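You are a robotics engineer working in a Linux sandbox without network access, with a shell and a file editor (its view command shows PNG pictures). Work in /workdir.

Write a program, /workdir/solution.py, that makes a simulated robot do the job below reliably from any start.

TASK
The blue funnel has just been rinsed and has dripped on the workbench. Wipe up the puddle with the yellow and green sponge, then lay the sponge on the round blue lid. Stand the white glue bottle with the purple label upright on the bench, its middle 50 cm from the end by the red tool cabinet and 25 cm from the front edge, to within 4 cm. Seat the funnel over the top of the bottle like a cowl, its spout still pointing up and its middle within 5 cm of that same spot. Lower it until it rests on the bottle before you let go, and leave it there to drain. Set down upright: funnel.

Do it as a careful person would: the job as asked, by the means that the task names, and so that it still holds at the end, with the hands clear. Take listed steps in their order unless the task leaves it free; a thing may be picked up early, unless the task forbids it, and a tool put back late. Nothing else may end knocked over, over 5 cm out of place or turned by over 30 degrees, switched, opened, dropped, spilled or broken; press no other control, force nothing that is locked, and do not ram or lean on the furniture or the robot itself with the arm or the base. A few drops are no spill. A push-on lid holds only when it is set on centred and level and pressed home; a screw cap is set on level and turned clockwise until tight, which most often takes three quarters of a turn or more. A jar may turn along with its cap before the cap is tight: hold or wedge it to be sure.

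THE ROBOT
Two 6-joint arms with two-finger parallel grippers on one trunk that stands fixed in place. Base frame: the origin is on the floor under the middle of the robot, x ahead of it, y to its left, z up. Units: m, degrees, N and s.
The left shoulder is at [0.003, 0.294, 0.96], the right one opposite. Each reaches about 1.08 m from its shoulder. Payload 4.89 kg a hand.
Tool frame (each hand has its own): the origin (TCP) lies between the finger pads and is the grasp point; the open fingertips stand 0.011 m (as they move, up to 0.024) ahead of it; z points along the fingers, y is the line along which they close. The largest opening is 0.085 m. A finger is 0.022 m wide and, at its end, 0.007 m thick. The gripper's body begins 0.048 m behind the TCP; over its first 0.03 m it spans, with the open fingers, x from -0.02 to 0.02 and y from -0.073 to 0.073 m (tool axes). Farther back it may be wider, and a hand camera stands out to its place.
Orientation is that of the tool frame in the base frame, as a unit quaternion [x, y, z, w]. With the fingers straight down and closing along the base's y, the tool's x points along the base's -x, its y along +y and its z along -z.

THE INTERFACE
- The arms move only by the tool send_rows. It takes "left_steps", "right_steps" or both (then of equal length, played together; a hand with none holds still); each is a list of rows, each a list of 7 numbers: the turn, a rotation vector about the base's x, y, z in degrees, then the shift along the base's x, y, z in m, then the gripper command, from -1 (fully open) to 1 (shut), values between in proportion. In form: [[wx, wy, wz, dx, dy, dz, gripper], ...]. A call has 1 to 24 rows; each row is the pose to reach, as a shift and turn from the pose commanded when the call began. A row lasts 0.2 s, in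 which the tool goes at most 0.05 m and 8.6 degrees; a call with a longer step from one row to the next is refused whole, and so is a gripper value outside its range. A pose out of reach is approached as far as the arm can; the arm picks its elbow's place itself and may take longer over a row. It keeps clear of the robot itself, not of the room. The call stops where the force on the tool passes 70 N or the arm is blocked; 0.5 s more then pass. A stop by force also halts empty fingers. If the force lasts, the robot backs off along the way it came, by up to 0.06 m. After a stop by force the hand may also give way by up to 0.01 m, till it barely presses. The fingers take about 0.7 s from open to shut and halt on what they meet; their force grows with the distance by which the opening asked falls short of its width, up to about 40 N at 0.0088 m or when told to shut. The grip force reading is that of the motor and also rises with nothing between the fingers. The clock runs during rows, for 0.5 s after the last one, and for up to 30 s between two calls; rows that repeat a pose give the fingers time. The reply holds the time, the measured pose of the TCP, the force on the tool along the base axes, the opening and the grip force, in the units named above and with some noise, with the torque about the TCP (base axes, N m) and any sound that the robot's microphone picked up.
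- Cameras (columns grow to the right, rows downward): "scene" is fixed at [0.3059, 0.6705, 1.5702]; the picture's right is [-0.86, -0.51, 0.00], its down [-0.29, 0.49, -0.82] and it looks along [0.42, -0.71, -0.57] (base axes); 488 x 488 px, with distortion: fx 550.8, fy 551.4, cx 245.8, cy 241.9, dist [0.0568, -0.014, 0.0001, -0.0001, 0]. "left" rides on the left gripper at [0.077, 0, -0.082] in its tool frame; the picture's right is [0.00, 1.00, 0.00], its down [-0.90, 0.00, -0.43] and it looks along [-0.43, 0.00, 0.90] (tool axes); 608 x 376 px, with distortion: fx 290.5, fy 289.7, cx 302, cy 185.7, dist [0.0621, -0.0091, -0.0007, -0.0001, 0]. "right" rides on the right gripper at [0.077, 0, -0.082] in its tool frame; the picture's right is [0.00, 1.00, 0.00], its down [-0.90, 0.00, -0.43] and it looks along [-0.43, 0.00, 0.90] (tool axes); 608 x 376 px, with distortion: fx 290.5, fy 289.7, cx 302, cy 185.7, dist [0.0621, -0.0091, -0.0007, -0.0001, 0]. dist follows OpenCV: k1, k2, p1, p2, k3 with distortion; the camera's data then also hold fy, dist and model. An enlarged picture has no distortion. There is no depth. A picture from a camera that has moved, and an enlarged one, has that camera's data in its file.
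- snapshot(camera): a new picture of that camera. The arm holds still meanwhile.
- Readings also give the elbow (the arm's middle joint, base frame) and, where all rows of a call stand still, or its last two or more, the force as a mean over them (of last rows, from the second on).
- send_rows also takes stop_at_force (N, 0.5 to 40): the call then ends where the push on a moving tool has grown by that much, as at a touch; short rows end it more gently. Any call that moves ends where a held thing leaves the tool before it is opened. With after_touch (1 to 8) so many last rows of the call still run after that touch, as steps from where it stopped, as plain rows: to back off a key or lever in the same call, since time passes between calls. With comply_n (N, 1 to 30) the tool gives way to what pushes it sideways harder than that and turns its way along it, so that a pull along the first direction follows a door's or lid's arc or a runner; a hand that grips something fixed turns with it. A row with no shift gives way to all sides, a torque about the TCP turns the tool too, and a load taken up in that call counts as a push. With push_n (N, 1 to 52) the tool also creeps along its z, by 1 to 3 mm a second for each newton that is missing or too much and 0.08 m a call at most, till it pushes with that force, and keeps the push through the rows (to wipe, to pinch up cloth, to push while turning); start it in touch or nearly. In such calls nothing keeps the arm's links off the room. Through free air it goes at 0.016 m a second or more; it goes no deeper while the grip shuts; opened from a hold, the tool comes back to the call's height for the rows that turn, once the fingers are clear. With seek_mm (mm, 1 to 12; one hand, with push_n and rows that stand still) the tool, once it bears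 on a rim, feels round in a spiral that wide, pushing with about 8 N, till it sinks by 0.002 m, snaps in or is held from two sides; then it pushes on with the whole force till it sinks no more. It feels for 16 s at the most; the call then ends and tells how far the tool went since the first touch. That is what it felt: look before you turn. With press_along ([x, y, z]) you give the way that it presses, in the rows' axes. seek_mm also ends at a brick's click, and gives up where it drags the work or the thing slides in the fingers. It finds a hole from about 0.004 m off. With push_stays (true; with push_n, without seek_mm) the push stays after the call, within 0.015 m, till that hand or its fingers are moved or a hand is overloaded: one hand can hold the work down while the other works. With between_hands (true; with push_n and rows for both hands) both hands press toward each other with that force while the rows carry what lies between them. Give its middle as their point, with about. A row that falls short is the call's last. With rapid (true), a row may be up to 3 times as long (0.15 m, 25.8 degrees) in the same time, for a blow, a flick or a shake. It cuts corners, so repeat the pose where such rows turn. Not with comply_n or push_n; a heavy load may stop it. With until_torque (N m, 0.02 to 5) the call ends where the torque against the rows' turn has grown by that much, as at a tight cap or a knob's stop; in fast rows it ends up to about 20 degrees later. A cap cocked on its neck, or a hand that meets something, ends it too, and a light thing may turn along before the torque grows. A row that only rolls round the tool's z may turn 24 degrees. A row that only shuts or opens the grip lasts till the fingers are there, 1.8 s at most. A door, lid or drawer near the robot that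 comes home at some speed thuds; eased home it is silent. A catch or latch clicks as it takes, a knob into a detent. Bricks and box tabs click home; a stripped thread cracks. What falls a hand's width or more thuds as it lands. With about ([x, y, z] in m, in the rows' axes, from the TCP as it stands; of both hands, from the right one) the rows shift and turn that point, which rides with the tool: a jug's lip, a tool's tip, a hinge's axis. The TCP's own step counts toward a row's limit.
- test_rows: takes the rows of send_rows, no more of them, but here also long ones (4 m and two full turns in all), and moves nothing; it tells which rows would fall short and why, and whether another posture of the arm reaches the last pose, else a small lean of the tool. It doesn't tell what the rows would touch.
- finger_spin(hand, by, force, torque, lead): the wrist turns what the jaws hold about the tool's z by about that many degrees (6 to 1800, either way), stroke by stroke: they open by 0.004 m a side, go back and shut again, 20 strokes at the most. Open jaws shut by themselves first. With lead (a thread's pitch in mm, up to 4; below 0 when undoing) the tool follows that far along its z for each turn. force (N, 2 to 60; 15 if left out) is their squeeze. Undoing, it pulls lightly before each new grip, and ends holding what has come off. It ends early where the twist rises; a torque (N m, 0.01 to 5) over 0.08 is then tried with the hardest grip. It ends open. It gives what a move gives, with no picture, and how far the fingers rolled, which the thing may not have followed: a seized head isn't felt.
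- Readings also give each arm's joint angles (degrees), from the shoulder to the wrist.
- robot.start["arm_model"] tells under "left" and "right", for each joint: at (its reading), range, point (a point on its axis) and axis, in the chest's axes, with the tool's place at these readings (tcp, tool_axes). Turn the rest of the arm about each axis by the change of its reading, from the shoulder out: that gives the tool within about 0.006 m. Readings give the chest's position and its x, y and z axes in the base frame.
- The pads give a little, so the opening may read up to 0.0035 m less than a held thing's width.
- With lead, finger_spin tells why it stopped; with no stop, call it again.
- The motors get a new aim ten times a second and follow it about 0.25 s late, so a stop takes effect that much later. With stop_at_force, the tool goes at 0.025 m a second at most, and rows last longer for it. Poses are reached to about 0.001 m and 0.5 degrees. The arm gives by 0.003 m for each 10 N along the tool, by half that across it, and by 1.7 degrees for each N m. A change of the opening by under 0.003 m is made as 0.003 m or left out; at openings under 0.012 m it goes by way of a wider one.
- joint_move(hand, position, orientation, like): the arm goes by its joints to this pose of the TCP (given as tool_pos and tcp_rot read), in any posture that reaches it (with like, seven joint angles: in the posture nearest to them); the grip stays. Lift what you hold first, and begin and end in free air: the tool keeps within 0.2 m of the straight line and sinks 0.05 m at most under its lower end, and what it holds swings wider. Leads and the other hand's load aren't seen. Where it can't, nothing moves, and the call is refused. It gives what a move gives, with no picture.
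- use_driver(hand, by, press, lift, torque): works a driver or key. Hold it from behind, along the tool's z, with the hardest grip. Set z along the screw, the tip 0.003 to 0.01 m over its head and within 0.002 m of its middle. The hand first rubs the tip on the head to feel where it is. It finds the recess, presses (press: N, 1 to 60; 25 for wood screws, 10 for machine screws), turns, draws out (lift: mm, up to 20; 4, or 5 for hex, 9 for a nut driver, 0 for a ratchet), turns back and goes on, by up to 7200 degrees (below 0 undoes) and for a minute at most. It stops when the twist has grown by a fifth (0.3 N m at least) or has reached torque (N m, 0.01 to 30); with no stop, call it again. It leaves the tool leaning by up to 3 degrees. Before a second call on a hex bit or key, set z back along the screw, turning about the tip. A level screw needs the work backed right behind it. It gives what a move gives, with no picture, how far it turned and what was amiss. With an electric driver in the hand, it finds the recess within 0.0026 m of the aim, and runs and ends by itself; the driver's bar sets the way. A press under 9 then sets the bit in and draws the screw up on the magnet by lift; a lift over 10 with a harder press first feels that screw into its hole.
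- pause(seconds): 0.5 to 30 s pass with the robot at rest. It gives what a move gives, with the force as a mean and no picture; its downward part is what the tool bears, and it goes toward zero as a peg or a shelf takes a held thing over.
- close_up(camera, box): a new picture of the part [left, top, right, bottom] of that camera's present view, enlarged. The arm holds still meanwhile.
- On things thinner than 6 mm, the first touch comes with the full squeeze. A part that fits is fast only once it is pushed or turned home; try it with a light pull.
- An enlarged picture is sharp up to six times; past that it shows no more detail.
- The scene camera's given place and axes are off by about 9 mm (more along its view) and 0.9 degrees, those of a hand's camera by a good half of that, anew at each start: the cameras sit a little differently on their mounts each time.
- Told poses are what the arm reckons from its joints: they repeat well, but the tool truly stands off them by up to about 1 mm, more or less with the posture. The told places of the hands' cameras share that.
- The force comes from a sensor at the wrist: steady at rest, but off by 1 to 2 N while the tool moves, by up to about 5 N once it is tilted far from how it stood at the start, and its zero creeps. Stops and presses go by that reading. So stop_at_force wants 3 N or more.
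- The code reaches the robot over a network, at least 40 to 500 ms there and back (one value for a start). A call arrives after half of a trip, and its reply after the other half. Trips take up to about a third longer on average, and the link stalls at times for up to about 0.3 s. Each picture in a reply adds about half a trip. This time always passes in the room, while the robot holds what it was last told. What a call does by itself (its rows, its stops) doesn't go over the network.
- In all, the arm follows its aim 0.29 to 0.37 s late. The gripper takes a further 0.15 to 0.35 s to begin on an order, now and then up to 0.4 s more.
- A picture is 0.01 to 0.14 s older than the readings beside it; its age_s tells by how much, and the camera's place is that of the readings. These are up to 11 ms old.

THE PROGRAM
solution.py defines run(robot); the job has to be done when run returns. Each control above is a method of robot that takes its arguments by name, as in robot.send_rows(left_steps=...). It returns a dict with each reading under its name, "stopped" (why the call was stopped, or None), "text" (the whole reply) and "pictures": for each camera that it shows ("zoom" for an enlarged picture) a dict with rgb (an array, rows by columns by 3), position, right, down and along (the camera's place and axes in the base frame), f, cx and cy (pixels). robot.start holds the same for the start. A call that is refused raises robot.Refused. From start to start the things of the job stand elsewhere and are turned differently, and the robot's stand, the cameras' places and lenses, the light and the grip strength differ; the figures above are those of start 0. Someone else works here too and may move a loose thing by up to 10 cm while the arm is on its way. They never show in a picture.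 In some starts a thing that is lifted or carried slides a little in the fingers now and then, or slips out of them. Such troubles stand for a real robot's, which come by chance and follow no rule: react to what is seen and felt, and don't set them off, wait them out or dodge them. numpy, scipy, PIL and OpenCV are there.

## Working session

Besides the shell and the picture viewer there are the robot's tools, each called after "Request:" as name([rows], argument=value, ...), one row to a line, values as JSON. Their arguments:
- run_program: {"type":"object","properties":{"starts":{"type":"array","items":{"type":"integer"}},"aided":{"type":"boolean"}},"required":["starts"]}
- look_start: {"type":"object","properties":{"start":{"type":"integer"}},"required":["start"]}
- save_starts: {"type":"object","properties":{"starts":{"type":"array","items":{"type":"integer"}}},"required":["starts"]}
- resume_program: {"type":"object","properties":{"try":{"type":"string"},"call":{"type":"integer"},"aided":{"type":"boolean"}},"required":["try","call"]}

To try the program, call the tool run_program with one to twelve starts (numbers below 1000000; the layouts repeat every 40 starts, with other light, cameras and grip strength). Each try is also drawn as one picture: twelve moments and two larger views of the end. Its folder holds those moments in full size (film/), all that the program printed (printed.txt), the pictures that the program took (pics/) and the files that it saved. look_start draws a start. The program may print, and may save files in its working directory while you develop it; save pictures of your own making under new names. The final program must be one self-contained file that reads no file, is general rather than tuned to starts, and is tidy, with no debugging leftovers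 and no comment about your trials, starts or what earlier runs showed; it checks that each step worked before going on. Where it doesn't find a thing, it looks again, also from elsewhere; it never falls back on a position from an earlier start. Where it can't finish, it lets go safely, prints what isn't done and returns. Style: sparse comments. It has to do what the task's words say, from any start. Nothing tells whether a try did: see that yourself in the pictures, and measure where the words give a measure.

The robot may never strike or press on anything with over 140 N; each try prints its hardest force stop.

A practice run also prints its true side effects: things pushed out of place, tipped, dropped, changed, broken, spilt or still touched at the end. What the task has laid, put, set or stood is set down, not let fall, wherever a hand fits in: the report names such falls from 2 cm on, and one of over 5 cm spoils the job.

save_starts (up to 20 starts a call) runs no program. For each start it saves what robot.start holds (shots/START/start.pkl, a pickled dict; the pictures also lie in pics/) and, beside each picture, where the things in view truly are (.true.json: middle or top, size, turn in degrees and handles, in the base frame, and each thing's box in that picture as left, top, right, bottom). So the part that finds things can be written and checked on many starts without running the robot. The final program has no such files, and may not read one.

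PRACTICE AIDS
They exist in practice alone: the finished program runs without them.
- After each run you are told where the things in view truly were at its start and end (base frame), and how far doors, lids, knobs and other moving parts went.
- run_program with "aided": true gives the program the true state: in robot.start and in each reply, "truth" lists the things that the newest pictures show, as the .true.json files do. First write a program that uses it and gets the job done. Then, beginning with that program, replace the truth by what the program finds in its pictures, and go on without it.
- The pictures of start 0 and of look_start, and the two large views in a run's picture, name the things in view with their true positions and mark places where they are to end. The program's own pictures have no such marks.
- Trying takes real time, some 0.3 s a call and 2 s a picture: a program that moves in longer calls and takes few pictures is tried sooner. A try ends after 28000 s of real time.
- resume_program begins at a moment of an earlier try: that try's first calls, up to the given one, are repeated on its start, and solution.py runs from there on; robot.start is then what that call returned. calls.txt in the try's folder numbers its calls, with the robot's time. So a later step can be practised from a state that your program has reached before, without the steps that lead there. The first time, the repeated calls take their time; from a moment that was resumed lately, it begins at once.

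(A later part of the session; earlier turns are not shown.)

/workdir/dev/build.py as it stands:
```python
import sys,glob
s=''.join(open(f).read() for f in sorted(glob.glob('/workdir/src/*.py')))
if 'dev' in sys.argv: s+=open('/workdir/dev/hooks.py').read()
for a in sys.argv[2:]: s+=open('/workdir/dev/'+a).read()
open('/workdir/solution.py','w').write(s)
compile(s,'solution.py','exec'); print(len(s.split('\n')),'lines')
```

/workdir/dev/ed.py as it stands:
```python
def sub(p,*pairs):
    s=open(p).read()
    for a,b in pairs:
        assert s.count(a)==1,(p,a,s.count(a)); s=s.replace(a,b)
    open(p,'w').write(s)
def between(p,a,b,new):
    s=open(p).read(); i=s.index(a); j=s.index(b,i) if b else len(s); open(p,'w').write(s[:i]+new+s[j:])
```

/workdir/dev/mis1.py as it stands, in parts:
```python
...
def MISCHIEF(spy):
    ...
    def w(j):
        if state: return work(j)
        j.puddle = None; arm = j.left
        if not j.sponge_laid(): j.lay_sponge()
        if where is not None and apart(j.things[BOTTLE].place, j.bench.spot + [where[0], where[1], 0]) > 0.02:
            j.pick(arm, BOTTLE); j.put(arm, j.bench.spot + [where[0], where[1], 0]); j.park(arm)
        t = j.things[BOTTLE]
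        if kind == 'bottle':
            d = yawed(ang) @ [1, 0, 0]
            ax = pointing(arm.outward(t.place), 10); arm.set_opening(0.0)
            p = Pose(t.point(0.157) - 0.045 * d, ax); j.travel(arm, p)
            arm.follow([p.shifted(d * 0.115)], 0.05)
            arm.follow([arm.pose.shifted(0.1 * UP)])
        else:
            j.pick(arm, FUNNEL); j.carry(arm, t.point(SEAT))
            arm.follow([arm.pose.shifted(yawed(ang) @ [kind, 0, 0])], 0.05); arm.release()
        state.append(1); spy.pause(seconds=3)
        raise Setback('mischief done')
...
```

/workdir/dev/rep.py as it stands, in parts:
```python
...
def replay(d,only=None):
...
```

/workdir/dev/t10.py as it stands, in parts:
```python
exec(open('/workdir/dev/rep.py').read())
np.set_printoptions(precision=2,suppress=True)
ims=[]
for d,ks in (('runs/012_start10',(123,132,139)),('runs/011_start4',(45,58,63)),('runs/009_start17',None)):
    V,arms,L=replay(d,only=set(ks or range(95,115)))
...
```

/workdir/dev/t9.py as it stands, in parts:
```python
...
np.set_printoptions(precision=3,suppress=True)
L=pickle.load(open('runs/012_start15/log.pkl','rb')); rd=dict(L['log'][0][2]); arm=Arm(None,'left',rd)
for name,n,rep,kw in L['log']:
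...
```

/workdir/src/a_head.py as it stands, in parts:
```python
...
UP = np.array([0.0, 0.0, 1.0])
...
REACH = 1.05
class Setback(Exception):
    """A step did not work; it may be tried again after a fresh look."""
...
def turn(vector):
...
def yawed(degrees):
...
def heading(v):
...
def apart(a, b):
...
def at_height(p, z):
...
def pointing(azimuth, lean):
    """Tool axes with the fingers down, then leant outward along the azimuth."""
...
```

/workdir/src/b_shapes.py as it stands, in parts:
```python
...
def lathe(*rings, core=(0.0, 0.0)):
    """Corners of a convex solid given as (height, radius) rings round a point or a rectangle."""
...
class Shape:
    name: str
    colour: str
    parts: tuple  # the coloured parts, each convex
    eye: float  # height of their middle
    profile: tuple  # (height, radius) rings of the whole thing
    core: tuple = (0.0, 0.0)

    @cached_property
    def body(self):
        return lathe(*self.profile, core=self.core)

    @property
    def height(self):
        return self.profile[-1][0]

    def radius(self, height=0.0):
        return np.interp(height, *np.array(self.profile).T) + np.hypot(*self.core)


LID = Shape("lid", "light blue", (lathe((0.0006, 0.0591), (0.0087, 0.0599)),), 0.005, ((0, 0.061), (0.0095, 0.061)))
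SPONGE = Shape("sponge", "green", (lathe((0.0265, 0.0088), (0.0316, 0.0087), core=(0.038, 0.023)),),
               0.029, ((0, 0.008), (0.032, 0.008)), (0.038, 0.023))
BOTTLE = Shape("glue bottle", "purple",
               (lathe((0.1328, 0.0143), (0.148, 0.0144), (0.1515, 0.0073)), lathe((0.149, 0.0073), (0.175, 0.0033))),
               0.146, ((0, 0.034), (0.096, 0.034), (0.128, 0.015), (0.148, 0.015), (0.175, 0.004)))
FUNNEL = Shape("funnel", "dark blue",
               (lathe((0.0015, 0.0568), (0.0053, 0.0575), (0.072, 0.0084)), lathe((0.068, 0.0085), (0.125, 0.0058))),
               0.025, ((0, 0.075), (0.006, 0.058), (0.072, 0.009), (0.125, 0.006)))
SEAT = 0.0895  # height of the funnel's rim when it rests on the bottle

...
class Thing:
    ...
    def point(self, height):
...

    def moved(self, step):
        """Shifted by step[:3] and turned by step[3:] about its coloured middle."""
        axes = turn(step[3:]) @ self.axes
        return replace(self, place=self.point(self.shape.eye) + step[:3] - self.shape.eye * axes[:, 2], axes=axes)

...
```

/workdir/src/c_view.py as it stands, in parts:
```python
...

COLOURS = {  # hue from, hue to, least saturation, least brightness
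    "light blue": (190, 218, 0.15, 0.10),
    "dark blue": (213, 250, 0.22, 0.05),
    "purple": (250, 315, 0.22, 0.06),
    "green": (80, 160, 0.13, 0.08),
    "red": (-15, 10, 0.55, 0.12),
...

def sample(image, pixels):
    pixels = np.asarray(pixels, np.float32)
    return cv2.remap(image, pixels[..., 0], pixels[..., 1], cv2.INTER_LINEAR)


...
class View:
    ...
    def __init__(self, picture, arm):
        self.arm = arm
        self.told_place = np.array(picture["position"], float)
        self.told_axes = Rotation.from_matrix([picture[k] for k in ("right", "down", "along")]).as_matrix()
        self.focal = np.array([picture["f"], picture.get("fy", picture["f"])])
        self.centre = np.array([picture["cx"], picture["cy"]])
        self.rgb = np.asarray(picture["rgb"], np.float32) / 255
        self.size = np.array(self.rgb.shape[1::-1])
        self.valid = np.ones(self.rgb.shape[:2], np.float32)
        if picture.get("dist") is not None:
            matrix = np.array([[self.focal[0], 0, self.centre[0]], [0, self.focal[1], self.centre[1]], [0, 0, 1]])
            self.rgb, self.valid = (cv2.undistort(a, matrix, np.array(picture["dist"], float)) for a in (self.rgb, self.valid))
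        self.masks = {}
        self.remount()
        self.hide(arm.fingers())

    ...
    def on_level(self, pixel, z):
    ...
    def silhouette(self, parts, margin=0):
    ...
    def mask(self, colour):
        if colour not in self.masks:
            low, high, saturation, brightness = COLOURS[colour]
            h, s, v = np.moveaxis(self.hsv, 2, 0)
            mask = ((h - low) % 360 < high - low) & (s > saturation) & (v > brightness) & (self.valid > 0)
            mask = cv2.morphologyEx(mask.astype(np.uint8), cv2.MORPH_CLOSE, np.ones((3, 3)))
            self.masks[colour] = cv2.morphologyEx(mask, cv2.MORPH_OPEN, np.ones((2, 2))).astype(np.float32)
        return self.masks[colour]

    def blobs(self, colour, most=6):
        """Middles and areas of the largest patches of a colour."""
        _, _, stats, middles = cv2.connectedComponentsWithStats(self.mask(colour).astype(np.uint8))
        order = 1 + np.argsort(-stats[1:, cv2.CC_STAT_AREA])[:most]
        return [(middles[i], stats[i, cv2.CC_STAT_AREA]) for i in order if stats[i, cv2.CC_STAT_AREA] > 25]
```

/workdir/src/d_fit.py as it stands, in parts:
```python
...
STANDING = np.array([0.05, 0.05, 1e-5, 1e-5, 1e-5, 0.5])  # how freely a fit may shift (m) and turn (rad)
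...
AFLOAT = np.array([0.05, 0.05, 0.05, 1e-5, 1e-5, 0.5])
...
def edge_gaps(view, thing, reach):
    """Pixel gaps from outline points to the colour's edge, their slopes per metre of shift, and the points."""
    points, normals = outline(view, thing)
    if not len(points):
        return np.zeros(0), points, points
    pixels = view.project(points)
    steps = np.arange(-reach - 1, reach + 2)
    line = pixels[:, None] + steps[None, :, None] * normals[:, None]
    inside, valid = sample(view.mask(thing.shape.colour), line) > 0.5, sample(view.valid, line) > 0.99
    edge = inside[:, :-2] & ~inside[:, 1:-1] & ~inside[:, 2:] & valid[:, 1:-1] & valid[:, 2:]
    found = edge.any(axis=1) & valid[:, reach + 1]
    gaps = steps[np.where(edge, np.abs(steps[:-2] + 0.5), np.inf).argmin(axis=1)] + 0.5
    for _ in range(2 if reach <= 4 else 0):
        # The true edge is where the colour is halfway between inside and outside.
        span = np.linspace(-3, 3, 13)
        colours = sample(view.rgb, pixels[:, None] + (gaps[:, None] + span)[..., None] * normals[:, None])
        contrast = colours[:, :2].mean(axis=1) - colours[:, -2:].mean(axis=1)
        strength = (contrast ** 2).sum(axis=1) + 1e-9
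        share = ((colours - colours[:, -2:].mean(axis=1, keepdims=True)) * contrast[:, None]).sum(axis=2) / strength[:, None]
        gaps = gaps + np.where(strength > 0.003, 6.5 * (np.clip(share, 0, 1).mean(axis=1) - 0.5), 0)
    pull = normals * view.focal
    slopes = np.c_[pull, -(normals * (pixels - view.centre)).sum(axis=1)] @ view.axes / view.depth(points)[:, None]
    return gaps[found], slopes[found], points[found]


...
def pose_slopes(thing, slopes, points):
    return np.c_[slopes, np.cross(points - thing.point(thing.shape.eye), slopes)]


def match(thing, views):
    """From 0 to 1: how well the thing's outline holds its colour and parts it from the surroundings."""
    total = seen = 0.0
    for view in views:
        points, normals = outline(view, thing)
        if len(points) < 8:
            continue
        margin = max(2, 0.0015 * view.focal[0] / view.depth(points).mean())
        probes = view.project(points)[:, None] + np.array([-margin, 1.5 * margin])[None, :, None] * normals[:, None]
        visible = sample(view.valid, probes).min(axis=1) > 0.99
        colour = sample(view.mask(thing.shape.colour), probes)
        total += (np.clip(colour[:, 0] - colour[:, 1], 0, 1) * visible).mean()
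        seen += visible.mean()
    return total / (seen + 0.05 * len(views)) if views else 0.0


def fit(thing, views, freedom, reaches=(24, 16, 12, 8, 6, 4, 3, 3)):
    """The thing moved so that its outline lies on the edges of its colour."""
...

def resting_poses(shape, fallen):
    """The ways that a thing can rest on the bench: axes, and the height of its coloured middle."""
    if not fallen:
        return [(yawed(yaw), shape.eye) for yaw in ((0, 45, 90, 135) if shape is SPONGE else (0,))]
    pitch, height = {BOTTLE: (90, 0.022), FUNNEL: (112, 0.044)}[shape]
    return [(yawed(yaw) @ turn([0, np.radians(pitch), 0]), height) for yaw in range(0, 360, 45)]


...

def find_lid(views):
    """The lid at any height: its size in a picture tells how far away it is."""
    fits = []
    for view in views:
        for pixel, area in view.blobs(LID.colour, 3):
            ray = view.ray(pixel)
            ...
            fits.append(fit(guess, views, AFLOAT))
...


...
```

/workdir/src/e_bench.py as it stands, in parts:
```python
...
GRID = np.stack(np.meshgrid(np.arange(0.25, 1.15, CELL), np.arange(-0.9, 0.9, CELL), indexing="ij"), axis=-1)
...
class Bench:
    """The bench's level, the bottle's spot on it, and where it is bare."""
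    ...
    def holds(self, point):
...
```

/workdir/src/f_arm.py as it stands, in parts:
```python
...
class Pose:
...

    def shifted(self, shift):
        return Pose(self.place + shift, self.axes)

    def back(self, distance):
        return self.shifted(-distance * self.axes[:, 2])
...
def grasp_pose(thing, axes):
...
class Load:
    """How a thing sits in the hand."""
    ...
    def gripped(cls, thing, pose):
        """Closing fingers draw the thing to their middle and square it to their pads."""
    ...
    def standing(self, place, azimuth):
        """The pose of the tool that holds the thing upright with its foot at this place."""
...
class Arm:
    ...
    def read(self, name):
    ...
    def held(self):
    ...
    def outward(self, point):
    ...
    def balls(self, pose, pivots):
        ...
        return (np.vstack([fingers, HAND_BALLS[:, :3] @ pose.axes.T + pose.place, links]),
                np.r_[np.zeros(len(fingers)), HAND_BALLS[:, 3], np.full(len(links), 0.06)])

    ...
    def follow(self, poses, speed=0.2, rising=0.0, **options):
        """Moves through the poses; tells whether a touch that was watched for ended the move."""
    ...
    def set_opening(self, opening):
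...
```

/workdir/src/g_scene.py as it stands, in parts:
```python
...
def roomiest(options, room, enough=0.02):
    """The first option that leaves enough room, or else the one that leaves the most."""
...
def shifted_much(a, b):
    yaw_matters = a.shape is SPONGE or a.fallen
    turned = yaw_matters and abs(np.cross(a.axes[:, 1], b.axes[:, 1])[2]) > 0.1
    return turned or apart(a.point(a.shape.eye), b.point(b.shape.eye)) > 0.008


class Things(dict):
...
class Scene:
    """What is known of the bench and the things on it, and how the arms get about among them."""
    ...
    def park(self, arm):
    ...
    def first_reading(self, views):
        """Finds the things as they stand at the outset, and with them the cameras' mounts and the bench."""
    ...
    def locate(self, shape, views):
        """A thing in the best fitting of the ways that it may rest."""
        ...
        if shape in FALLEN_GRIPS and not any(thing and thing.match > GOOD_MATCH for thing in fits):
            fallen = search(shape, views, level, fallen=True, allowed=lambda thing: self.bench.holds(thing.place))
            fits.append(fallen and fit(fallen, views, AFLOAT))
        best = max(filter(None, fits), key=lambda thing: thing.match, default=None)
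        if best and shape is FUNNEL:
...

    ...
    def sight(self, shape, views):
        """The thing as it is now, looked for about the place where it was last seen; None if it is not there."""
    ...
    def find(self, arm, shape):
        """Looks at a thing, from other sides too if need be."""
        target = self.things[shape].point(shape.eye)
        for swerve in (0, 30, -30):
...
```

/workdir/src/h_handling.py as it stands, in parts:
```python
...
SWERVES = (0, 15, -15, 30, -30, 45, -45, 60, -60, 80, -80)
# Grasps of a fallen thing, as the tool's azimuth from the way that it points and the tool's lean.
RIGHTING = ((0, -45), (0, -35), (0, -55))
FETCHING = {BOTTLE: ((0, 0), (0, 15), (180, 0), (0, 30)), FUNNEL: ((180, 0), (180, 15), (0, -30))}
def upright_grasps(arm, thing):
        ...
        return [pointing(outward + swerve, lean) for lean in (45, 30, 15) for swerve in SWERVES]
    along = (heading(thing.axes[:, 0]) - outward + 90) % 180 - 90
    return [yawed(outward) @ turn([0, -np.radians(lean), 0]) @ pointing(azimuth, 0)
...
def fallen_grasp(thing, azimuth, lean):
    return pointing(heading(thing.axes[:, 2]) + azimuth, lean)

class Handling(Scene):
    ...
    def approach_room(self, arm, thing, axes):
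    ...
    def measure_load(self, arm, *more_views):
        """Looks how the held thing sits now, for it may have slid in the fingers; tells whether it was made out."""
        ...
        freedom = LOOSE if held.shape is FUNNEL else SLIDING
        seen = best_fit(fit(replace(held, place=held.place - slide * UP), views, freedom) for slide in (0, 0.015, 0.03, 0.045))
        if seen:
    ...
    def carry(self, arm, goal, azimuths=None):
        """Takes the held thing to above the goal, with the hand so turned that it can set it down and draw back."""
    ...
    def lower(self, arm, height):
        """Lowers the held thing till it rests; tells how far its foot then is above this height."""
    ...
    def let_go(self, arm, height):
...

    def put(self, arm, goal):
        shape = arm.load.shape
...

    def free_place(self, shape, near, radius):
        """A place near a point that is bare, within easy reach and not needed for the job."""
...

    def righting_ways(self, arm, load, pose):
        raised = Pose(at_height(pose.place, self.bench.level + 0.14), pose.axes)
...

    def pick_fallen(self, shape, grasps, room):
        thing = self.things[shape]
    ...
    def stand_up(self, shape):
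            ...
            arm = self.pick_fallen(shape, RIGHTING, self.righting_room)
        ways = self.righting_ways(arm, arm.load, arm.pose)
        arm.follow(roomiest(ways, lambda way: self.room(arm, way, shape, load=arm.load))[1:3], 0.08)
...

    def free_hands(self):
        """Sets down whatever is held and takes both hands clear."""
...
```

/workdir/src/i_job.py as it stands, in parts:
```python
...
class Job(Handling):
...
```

View /workdir/dev/m.png

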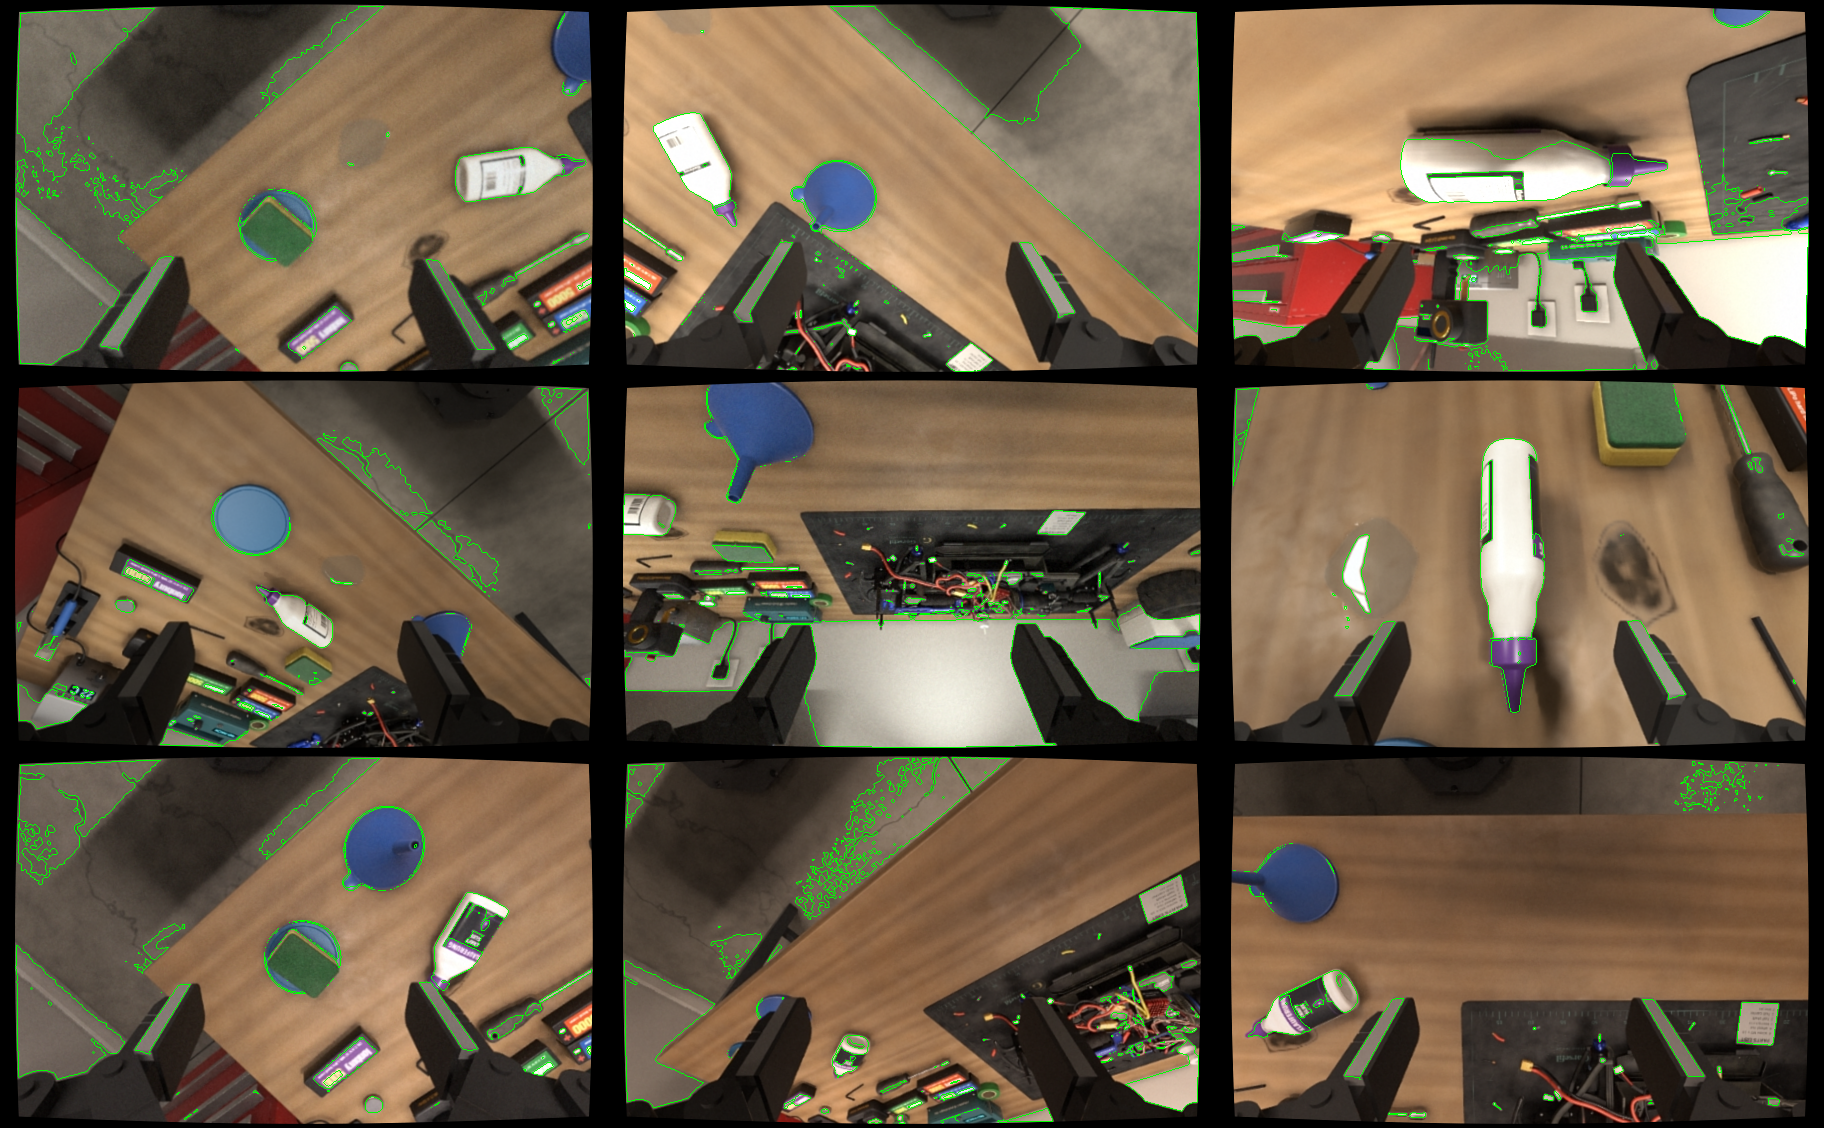

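```bash
cd /workdir && python - <<'EOF'
exec(open('dev/ed.py').read())
sub('src/b_shapes.py',
('''SEAT = 0.0895''','''LYING_BOTTLE = replace(BOTTLE, colour="white", eye=0.06, parts=(
    np.vstack([lathe((0, 0.016), (0.005, 0.021), (0.094, 0.021), core=(0, 0.012)), lathe((0.131, 0.0125))]),))
SEAT = 0.0895'''),
('''    @property
    def parts(self):
        return [part @ self.axes.T + self.place for part in self.shape.parts]
''','''    @property
    def look(self):
        """The shape that it is known by in pictures."""
        return LYING_BOTTLE if self.shape is BOTTLE and self.fallen else self.shape

    @property
    def middle(self):
        return self.point(self.look.eye)

    @property
    def lengthwise(self):
        return self.axes[:, 2 if self.fallen else 0]

    @property
    def parts(self):
        return [part @ self.axes.T + self.place for part in self.look.parts]
'''),
('''place=self.point(self.shape.eye) + step[:3] - self.shape.eye * axes[:, 2]''','''place=self.middle + step[:3] - self.look.eye * axes[:, 2]'''))
between('src/c_view.py','COLOURS = {','def sample','''COLOURS = {  # ranges of hue and of saturation, least brightness
    "light blue": ((190, 218), (0.15, 1), 0.10),
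    "dark blue": ((213, 250), (0.22, 1), 0.05),
    "purple": ((250, 315), (0.22, 1), 0.06),
    "green": ((80, 160), (0.13, 1), 0.08),
    "red": ((-15, 10), (0.55, 1), 0.12),
    "white": ((0, 360), (0, 0.27), 0.40),
}


''')
sub('src/c_view.py',('''            low, high, saturation, brightness = COLOURS[colour]
''','''            (low, high), (least, most), brightness = COLOURS[colour]
'''),('''& (s > saturation) & (v''','''& (s >= least) & (s <= most) & (v'''))
sub('src/d_fit.py',('inside, valid = sample(view.mask(thing.shape.colour)','inside, valid = sample(view.mask(thing.look.colour)'),
('points - thing.point(thing.shape.eye)','points - thing.middle'),
('colour = sample(view.mask(thing.shape.colour)','colour = sample(view.mask(thing.look.colour)'))
between('src/d_fit.py','def resting_poses','def find_lid','''def resting(shape, fallen):
    """The thing in each of the ways that it can rest, with its coloured middle above the origin."""
    if not fallen:
        return [Thing(shape, np.zeros(3), yawed(yaw)) for yaw in ((0, 45, 90, 135) if shape is SPONGE else (0,))]
    things = []
    for pitch, roll, height in {BOTTLE: ((90, 0, 0.021), (90, 90, 0.032)), FUNNEL: ((113, 0, 0.047),)}[shape]:
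        for yaw in range(0, 360, 45):
            thing = Thing(shape, np.zeros(3), yawed(yaw) @ turn([0, np.radians(pitch), 0]) @ yawed(roll))
            things.append(thing.shifted(height * UP - thing.middle))
    return things


def search(shape, views, level, fallen=False, allowed=lambda thing: thing.place[0] < REACH):
    """The best fit among all patches of the shape's colour, for a thing that rests at this level."""
    guesses = []
    for view, thing in itertools.product(views, resting(shape, fallen)):
        for pixel, area in view.blobs(thing.look.colour):
            guess = thing.shifted(at_height(view.on_level(pixel, level + thing.middle[2]), level))
            if allowed(guess) and 0.3 < area / (view.silhouette(guess.parts).sum() + 1) < 3:
                guess = fit(guess, [view], STANDING, (16, 8, 6))
                guesses.append(replace(guess, match=match(guess, views)))
    chosen = []
    for guess in sorted(guesses, key=lambda thing: -thing.match):
        if sum(apart(guess.middle, other.middle) < 0.05 for other in chosen) < 3:
            chosen.append(guess)
    fits = [thing for thing in (fit(guess, views, STANDING) for guess in chosen[:7]) if allowed(thing)]
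    return max(fits, key=lambda thing: thing.match, default=None)


''')
sub('src/b_shapes.py',('''    def moved(self, step):''','''    def shifted(self, shift):
        return replace(self, place=self.place + shift)

    def moved(self, step):'''))
sub('src/c_view.py',('''        _, _, stats, middles = cv2.connectedComponentsWithStats(self.mask(colour).astype(np.uint8))
''','''        if colour not in self.patches:
            self.patches[colour] = cv2.connectedComponentsWithStats(self.mask(colour).astype(np.uint8))[2:]
        stats, middles = self.patches[colour]
'''),('self.masks = {}','self.masks, self.patches = {}, {}'))
sub('src/g_scene.py',('''    turned = yaw_matters and abs(np.cross(a.axes[:, 1], b.axes[:, 1])[2]) > 0.1
    return turned or apart(a.point(a.shape.eye), b.point(b.shape.eye)) > 0.008''','''    turned = yaw_matters and abs(np.cross(a.lengthwise, b.lengthwise)[2]) > 0.1
    return turned or apart(a.middle, b.middle) > 0.008'''),
('target = self.things[shape].point(shape.eye)','target = self.things[shape].middle'),
('''            fallen = search(shape, views, level, fallen=True, allowed=lambda thing: self.bench.holds(thing.place))
            fits.append(fallen and fit(fallen, views, AFLOAT))
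''','''            fits.append(search(shape, views, level, fallen=True, allowed=lambda thing: self.bench.holds(thing.middle)))
'''))
sub('src/h_handling.py',('heading(thing.axes[:, 0]) - outward','heading(thing.lengthwise) - outward'),('heading(thing.axes[:, 2]) + azimuth','heading(thing.lengthwise) + azimuth'),
('fit(replace(held, place=held.place - slide * UP), views, freedom)','fit(held.shifted(-slide * UP), views, freedom)'))
EOF
cat > dev/t11.py <<'EOF'
exec(open('/workdir/dev/rep.py').read())
np.set_printoptions(precision=1,suppress=True)
ims=[]
for d,lo,hi in (('runs/012_start10',61,78),('runs/012_start10',120,137),('runs/011_start4',44,61),('runs/011_start10',27,44),('runs/009_start17',95,115),('runs/012_start15',72,89)):
    V,arms,L=replay(d,only=set(range(lo,hi+1)))
    vs=[V[k] for k in V if isinstance(k,int)][:8]; T=vs[-1].T
    s=Scene.__new__(Scene); s.things=Things(); s.bench=Bench.__new__(Bench); s.bench.level=L['level']; s.bench.inset=GRID[...,0]-(L['spot'][0]-0.25)
    for sh in (BOTTLE,FUNNEL):
        t0=time.time(); t=s.locate(sh,vs); tt=T[sh.name]
        print(d[-11:],len(vs),sh.name,t and ((t.point(0.0873 if sh is BOTTLE else 0.06)-tt['centre'])*1000,round(t.match,2),'tilt',round(t.tilt),tt['tilt'],'dir',round(heading(t.lengthwise)),tt['yaw'],[round(match(t,[v]),1) for v in vs]).__repr__().replace('np.float64',''),'t%.1f'%(time.time()-t0))
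EOF
python dev/t11.py
```

```text
012_start10 8 glue bottle (array([0.2, 1. , 1.6]), (0.86), 'tilt', 90, 90, 'dir', 54, 144.0, [(0.8), (0.9), (0.8), (0.8), (0.8), (0.9), (0.9), (0.9)]) t4.1
012_start10 8 funnel (array([-5.1,  8.8,  0.4]), (0.81), 'tilt', 0, 0, 'dir', 2, -53.0, [(0.6), (0.7), (0.9), (0.8), (0.8), (0.9), (0.9), (0.7)]) t1.4
012_start10 8 glue bottle (array([-0.4,  0.6,  1.6]), (0.82), 'tilt', 90, 90, 'dir', 60, 150.0, [(0.7), (0.9), (0.8), (0.8), (0.7), (0.9), (0.8), (0.9)]) t4.3
012_start10 8 funnel (array([-5.4,  9. ,  0.5]), (0.81), 'tilt', 0, 0, 'dir', 1, -53.0, [(0.6), (0.7), (0.9), (0.8), (0.8), (0.9), (0.9), (0.8)]) t1.5
/011_start4 8 glue bottle (array([1.1, 0.3, 0.3]), (0.76), 'tilt', 90, 90, 'dir', -93, -8.0, [(0.8), (0.9), (0.6), (0.9), (0.0), (0.9), (0.5), (0.9)]) t3.6
/011_start4 8 funnel (array([-1.9,  9.8, -1.7]), (0.8), 'tilt', 0, 0, 'dir', -4, -79.0, [(0.7), (0.7), (0.8), (0.8), (0.9), (0.8), (0.9), (0.8)]) t1.6
011_start10 8 glue bottle (array([1.4, 2.3, 1.6]), (0.8), 'tilt', 90, 90, 'dir', 88, 178.0, [(0.6), (0.0), (0.0), (0.0), (0.8), (0.9), (0.8), (0.9)]) t2.8
011_start10 8 funnel (array([-5.2,  8.9,  0.7]), (0.8), 'tilt', 0, 0, 'dir', -3, -53.0, [(0.6), (0.7), (0.9), (0.7), (0.9), (0.8), (0.8), (0.8)]) t1.0
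009_start17 8 glue bottle (array([1.5, 0.5, 1.5]), (0.68), 'tilt', 90, 90, 'dir', -65, -155.0, [(0.6), (0.7), (0.5), (0.9), (0.7), (0.7), (0.6), (0.7)]) t2.7
009_start17 8 funnel (array([-0.6,  9.7, -1. ]), (0.77), 'tilt', 0, 0, 'dir', 5, -84.0, [(0.6), (0.8), (0.8), (0.9), (0.5), (0.7), (0.9), (0.7)]) t1.2
012_start15 8 glue bottle (array([-1.1, -0.7,  1.3]), (0.69), 'tilt', 0, 0, 'dir', 3, -165.0, [(0.7), (0.7), (0.8), (0.6), (0.0), (0.0), (0.8), (0.0)]) t0.5
012_start15 8 funnel (array([6.1, 1.8, 9.7]), (0.8), 'tilt', 113, 113, 'dir', -74, 174.0, [(0.0), (0.8), (0.8), (0.8), (0.9), (0.8), (0.8), (0.8)]) t1.3
```

```bash
cd /workdir && python - <<'EOF'
exec(open('dev/ed.py').read())
sub('src/f_arm.py',('np.full(len(links), 0.06)','np.full(len(links), 0.075)'))
between('src/h_handling.py','    def righting_ways','    def pick_fallen','''    def righting_ways(self, arm, load, pose, place):
        """Ways to lift a fallen thing, turn it upright and stand it at a place."""
        raised = Pose(at_height(pose.place, self.bench.level + 0.14), pose.axes)
        for swerve in SWERVES:
            down = load.standing(place, arm.outward(place) + swerve)
            yield [pose, raised, Pose(raised.place, down.axes), down.shifted(0.03 * UP), down]

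    def righting_room(self, arm, thing, axes):
        pose, room = grasp_pose(thing, axes), self.approach_room(arm, thing, axes)
        if room < 0:
            return room
        load, place = Load.gripped(thing, pose), self.free_place(thing.shape, pose.place, thing.shape.radius())
        return min(room, max(self.room(arm, way, thing.shape, load=load) for way in self.righting_ways(arm, load, pose, place)))

''')
between('src/h_handling.py','        ways = self.righting_ways(arm, arm.load, arm.pose)','    def free_hands','''        ways = self.righting_ways(arm, arm.load, arm.pose, self.free_place(shape, arm.pose.place, shape.radius()))
        arm.follow(roomiest(ways, lambda way: self.room(arm, way, shape, load=arm.load))[1:-1], 0.08)
        self.set_down(arm, self.bench.level)
        self.park(arm)

''')
between('src/h_handling.py','    def put(self','    def free_place','''    def set_down(self, arm, height):
        shape = arm.load.shape
        if self.lower(arm, height) > 0.01:
            self.measure_load(arm)
            if arm.held.place[2] > height + 0.012:
                raise Setback(f"something is in the way of the {shape.name}")
        self.let_go(arm, height)
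        self.things[shape] = self.sight(shape, [arm.look()]) or self.find(arm, shape)

    def put(self, arm, goal):
        self.carry(arm, goal)
        self.set_down(arm, goal[2])

''')
sub('src/h_handling.py',('RIGHTING = ((0, -45), (0, -35), (0, -55))','RIGHTING = ((0, -45), (0, -55), (0, -35), (0, -62))'))
EOF
cat > dev/t12.py <<'EOF'
exec(open('/workdir/dev/rep.py').read())
import sys
d='runs/012_start4'
V,arms,L=replay(d,only=set(range(0,19)))
vs=list(V.values())
L0=L['log']; rd=dict(L0[0][2])
for name,n,rep,kw in L0[:19]: rd.update({k:v for k,v in rep.items() if k!='pictures'})
for a in arms.values(): a.readings=rd
s=Job.__new__(Job); s.arms=[arms['left'],arms['right']]; s.left,s.right=s.arms; s.bench=None
s.first_reading(vs); s.puddle=None
lid=s.things[LID]; s.things[SPONGE]=Thing(SPONGE,lid.point(0.0095),np.eye(3))
sh=FUNNEL if sys.argv[1]=='f' else BOTTLE
if sh is FUNNEL: s.things[BOTTLE]=Thing(BOTTLE,s.bench.spot,np.eye(3))
else: s.things[FUNNEL]=Thing(FUNNEL,np.array([0.62,0.4,0.8]),np.eye(3))
for p in ([0.65,0.1],[0.8,0.1],[0.62,-0.15],[0.85,-0.2],[0.75,0.28]):
    row=[]
    for t in resting(sh,True)[:8]:
        t=t.shifted(np.r_[p,s.bench.level]); s.things[sh]=t; t0=time.time()
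        try:
            arm,g=roomiest([(a,g) for g in RIGHTING for a in s.arms],lambda o:s.righting_room(o[0],t,fallen_grasp(t,*o[1]))); r='%s%d'%(arm.side[0],g[1])
        except NoWay:
            try: arm,g=roomiest([(a,g) for g in FETCHING[sh] for a in s.arms],lambda o:s.approach_room(o[0],t,fallen_grasp(t,*o[1]))); r='fetch'
            except NoWay: r='NONE'
        row.append('%d:%s(%.0fs)'%(round(heading(t.lengthwise)),r,time.time()-t0))
    print(p,*row,flush=True)
EOF
(python dev/t12.py f > /tmp/a.txt 2>&1 & python dev/t12.py b > /tmp/b.txt 2>&1; wait); cat /tmp/a.txt; echo; cat /tmp/b.txt
```

```text
[0.65, 0.1] 0:fetch(0s) 45:l-45(1s) 90:l-45(1s) 135:l-45(1s) 180:r-45(1s) -135:l-45(1s) -90:r-55(3s) -45:fetch(1s)
[0.8, 0.1] 0:NONE(0s) 45:fetch(0s) 90:l-45(1s) 135:l-45(1s) 180:r-45(1s) -135:l-45(3s) -90:fetch(0s) -45:fetch(0s)
[0.62, -0.15] 0:fetch(0s) 45:NONE(0s) 90:r-62(5s) 135:r-55(2s) 180:r-45(0s) -135:r-45(0s) -90:r-45(1s) -45:r-62(1s)
[0.85, -0.2] 0:NONE(0s) 45:fetch(0s) 90:fetch(2s) 135:NONE(0s) 180:fetch(0s) -135:r-45(1s) -90:r-45(1s) -45:fetch(0s)
[0.75, 0.28] 0:NONE(0s) 45:fetch(0s) 90:l-45(0s) 135:l-45(0s) 180:r-55(0s) -135:l-45(0s) -90:l-45(1s) -45:fetch(0s)

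[0.65, 0.1] 0:l-35(1s) 45:l-45(1s) 90:l-45(1s) 135:l-45(1s) 180:r-45(1s) -135:l-45(1s) -90:l-45(1s) -45:r-45(1s)
[0.8, 0.1] 0:fetch(0s) 45:fetch(0s) 90:l-45(1s) 135:r-45(1s) 180:r-45(1s) -135:l-45(1s) -90:r-45(1s) -45:fetch(0s)
[0.62, -0.15] 0:r-45(1s) 45:l-45(1s) 90:l-45(1s) 135:r-45(1s) 180:r-45(1s) -135:r-45(1s) -90:r-45(1s) -45:r-45(0s)
[0.85, -0.2] 0:fetch(0s) 45:fetch(0s) 90:l-45(0s) 135:r-45(1s) 180:fetch(0s) -135:r-45(0s) -90:r-45(0s) -45:fetch(0s)
[0.75, 0.28] 0:fetch(0s) 45:l-45(0s) 90:l-45(0s) 135:l-35(1s) 180:r-55(0s) -135:l-45(0s) -90:l-45(0s) -45:fetch(0s)
```

```bash
cd /workdir && python - <<'EOF'
exec(open('dev/ed.py').read())
sub('dev/mis1.py',("pointing(arm.outward(t.place), 10); arm.set_opening(0.0)","pointing(arm.outward(t.place), 30); arm.set_opening(0.0); state.append(1)"),
("Pose(t.point(0.157) - 0.045 * d, ax)","Pose(t.point(0.157) - 0.055 * d, ax)"),("d * 0.115","d * 0.125"))
EOF
cat > dev/plan.py <<'EOF'

PLAN = {3754: ('bottle', 0, (0, 0)), 4565: ('bottle', -35, (0, 0)), 4494: (0.035, -60, (0, 0)), 4453: (0.03, 160, (0, 0)), None: ('bottle', -90, None)}
EOF
python dev/build.py dev mis1.py plan.py
```

```text
1412 lines
```

Request:
run_program(starts=[4,10,15,19], aided=true)

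```text
start 4: the program ran to its end; ended at 420 s after 184 calls; force stops 0; side effects: sponge was laid on the spill, not wiped over it; picture: runs/013_start4/film.png
truly, at the start (base frame, m): sponge middle [0.858, -0.074, 0.816]; lid middle [0.64, -0.38, 0.805], turned -90.0 degrees; glue bottle middle [0.654, 0.285, 0.887], turned 108.0 degrees; arms' mounting strip top [0.625, 0.4, 0.8], turned -90.0 degrees; funnel middle [0.601, 0.064, 0.862], turned -79.0 degrees
truly, at the end (base frame, m): sponge middle [0.642, -0.38, 0.826]; lid middle [0.64, -0.38, 0.805], turned -90.0 degrees; glue bottle middle [0.739, -0.096, 0.887], turned 115.0 degrees; arms' mounting strip top [0.625, 0.4, 0.8], turned -90.0 degrees; funnel middle [0.74, -0.106, 0.952], turned -84.0 degrees
truly, parts that move: steering wheel turns from -35 (shut) to 35 (open) degrees: -0 at the start, -0 to -0 on the way, -0 at the end; transmitter power switch slides from 0 (shut) to 8 (open) mm: 0 at the start, 0 to 0 on the way, 0 at the end; throttle trigger slides from 0 (shut) to 12 (open) mm: -0 at the start, -0 to -0 on the way, -0 at the end; front right wheel hub turns from 0 (shut) to 360 (open) degrees: 0 at the start, 0 to 0 on the way, 0 at the end; front outer door latch turns from 0 (shut) to 90 (open) degrees: 0 at the start, 0 to 0 on the way, 0 at the end
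key 3754 bottle 0 (0, 0)
Setback: mischief done.
Setback: the glue bottle is not in the fingers.
Done: the puddle is wiped up, the sponge is on the lid and the funnel sits on the bottle.

start 10: the program ran to its end; ended at 514 s after 275 calls; force stops 0; side effects: sponge was laid on the spill, not wiped over it; picture: runs/013_start10/film.png
truly, at the start (base frame, m): sponge middle [0.822, -0.24, 0.816]; lid middle [0.69, -0.33, 0.805], turned -90.0 degrees; glue bottle middle [0.639, 0.31, 0.887], turned 170.0 degrees; arms' mounting strip top [0.675, 0.45, 0.8], turned -90.0 degrees; funnel middle [0.755, 0.175, 0.862], turned -53.0 degrees
truly, at the end (base frame, m): sponge middle [0.691, -0.328, 0.826]; lid middle [0.69, -0.33, 0.805], turned -90.0 degrees; glue bottle middle [0.784, -0.053, 0.887], turned 142.0 degrees; arms' mounting strip top [0.675, 0.45, 0.8], turned -90.0 degrees; funnel middle [0.788, -0.062, 0.952], turned -70.0 degrees
truly, parts that move: steering wheel turns from -35 (shut) to 35 (open) degrees: -0 at the start, -0 to -0 on the way, -0 at the end; throttle trigger slides from 0 (shut) to 12 (open) mm: -0 at the start, -0 to -0 on the way, -0 at the end; front right wheel hub turns from 0 (shut) to 360 (open) degrees: 0 at the start, 0 to 0 on the way, 0 at the end; front outer door latch turns from 0 (shut) to 90 (open) degrees: 0 at the start, 0 to 0 on the way, 0 at the end; transmitter power switch slides from 0 (shut) to 8 (open) mm: 0 at the start, 0 to 0 on the way, 0 at the end
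key 4565 bottle -35 (0, 0)
Setback: the glue bottle is not in the fingers.
Setback: mischief done.
Setback: the glue bottle does not keep still.
Setback: the glue bottle is not in the fingers.
Done: the puddle is wiped up, the sponge is on the lid and the funnel sits on the bottle.

start 15: the program ran to its end; ended at 257 s after 139 calls; force stops 0; side effects: funnel was dropped, not set down; sponge was laid on the spill, not wiped over it; picture: runs/013_start15/film.png
truly, at the start (base frame, m): sponge middle [0.792, -0.114, 0.816]; lid middle [0.64, -0.38, 0.805], turned -90.0 degrees; glue bottle middle [0.639, 0.254, 0.887], turned -161.0 degrees; arms' mounting strip top [0.625, 0.4, 0.8], turned -90.0 degrees; funnel middle [0.644, 0.101, 0.862], turned 61.0 degrees
truly, at the end (base frame, m): sponge middle [0.641, -0.381, 0.826]; lid middle [0.64, -0.38, 0.805], turned -90.0 degrees; glue bottle middle [0.739, -0.101, 0.887], turned 177.0 degrees; arms' mounting strip top [0.625, 0.4, 0.8], turned -90.0 degrees; funnel middle [0.741, -0.092, 0.952], turned 75.0 degrees
truly, parts that move: steering wheel turns from -35 (shut) to 35 (open) degrees: -0 at the start, -0 to -0 on the way, -0 at the end; transmitter power switch slides from 0 (shut) to 8 (open) mm: 0 at the start, 0 to 0 on the way, 0 at the end; throttle trigger slides from 0 (shut) to 12 (open) mm: -0 at the start, -0 to -0 on the way, -0 at the end; front right wheel hub turns from 0 (shut) to 360 (open) degrees: 0 at the start, 0 to 0 on the way, 0 at the end; front outer door latch turns from 0 (shut) to 90 (open) degrees: 0 at the start, 0 to 0 on the way, 0 at the end
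key 4494 0.035 -60 (0, 0)
Setback: mischief done.
Done: the puddle is wiped up, the sponge is on the lid and the funnel sits on the bottle.

start 19: the program ran to its end; ended at 246 s after 130 calls; force stops 0; side effects: funnel was dropped, not set down; sponge was laid on the spill, not wiped over it; picture: runs/013_start19/film.png
truly, at the start (base frame, m): sponge middle [0.765, -0.077, 0.816]; lid middle [0.64, -0.33, 0.805], turned -90.0 degrees; glue bottle middle [0.621, 0.311, 0.887], turned 179.0 degrees; arms' mounting strip top [0.625, 0.45, 0.8], turned -90.0 degrees; funnel middle [0.591, 0.047, 0.862], turned 148.0 degrees
truly, at the end (base frame, m): sponge middle [0.64, -0.329, 0.826]; lid middle [0.64, -0.33, 0.805], turned -90.0 degrees; glue bottle middle [0.738, -0.049, 0.887], turned 170.0 degrees; arms' mounting strip top [0.625, 0.45, 0.8], turned -90.0 degrees; funnel middle [0.731, -0.042, 0.952], turned 135.0 degrees
truly, parts that move: steering wheel turns from -35 (shut) to 35 (open) degrees: -0 at the start, -0 to -0 on the way, -0 at the end; transmitter power switch slides from 0 (shut) to 8 (open) mm: 0 at the start, 0 to 0 on the way, 0 at the end; throttle trigger slides from 0 (shut) to 12 (open) mm: -0 at the start, -0 to -0 on the way, -0 at the end; front right wheel hub turns from 0 (shut) to 360 (open) degrees: 0 at the start, 0 to 0 on the way, 0 at the end; front outer door latch turns from 0 (shut) to 90 (open) degrees: 0 at the start, 0 to 0 on the way, 0 at the end
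key 4453 0.03 160 (0, 0)
Setback: mischief done.
Done: the puddle is wiped up, the sponge is on the lid and the funnel sits on the bottle.
```

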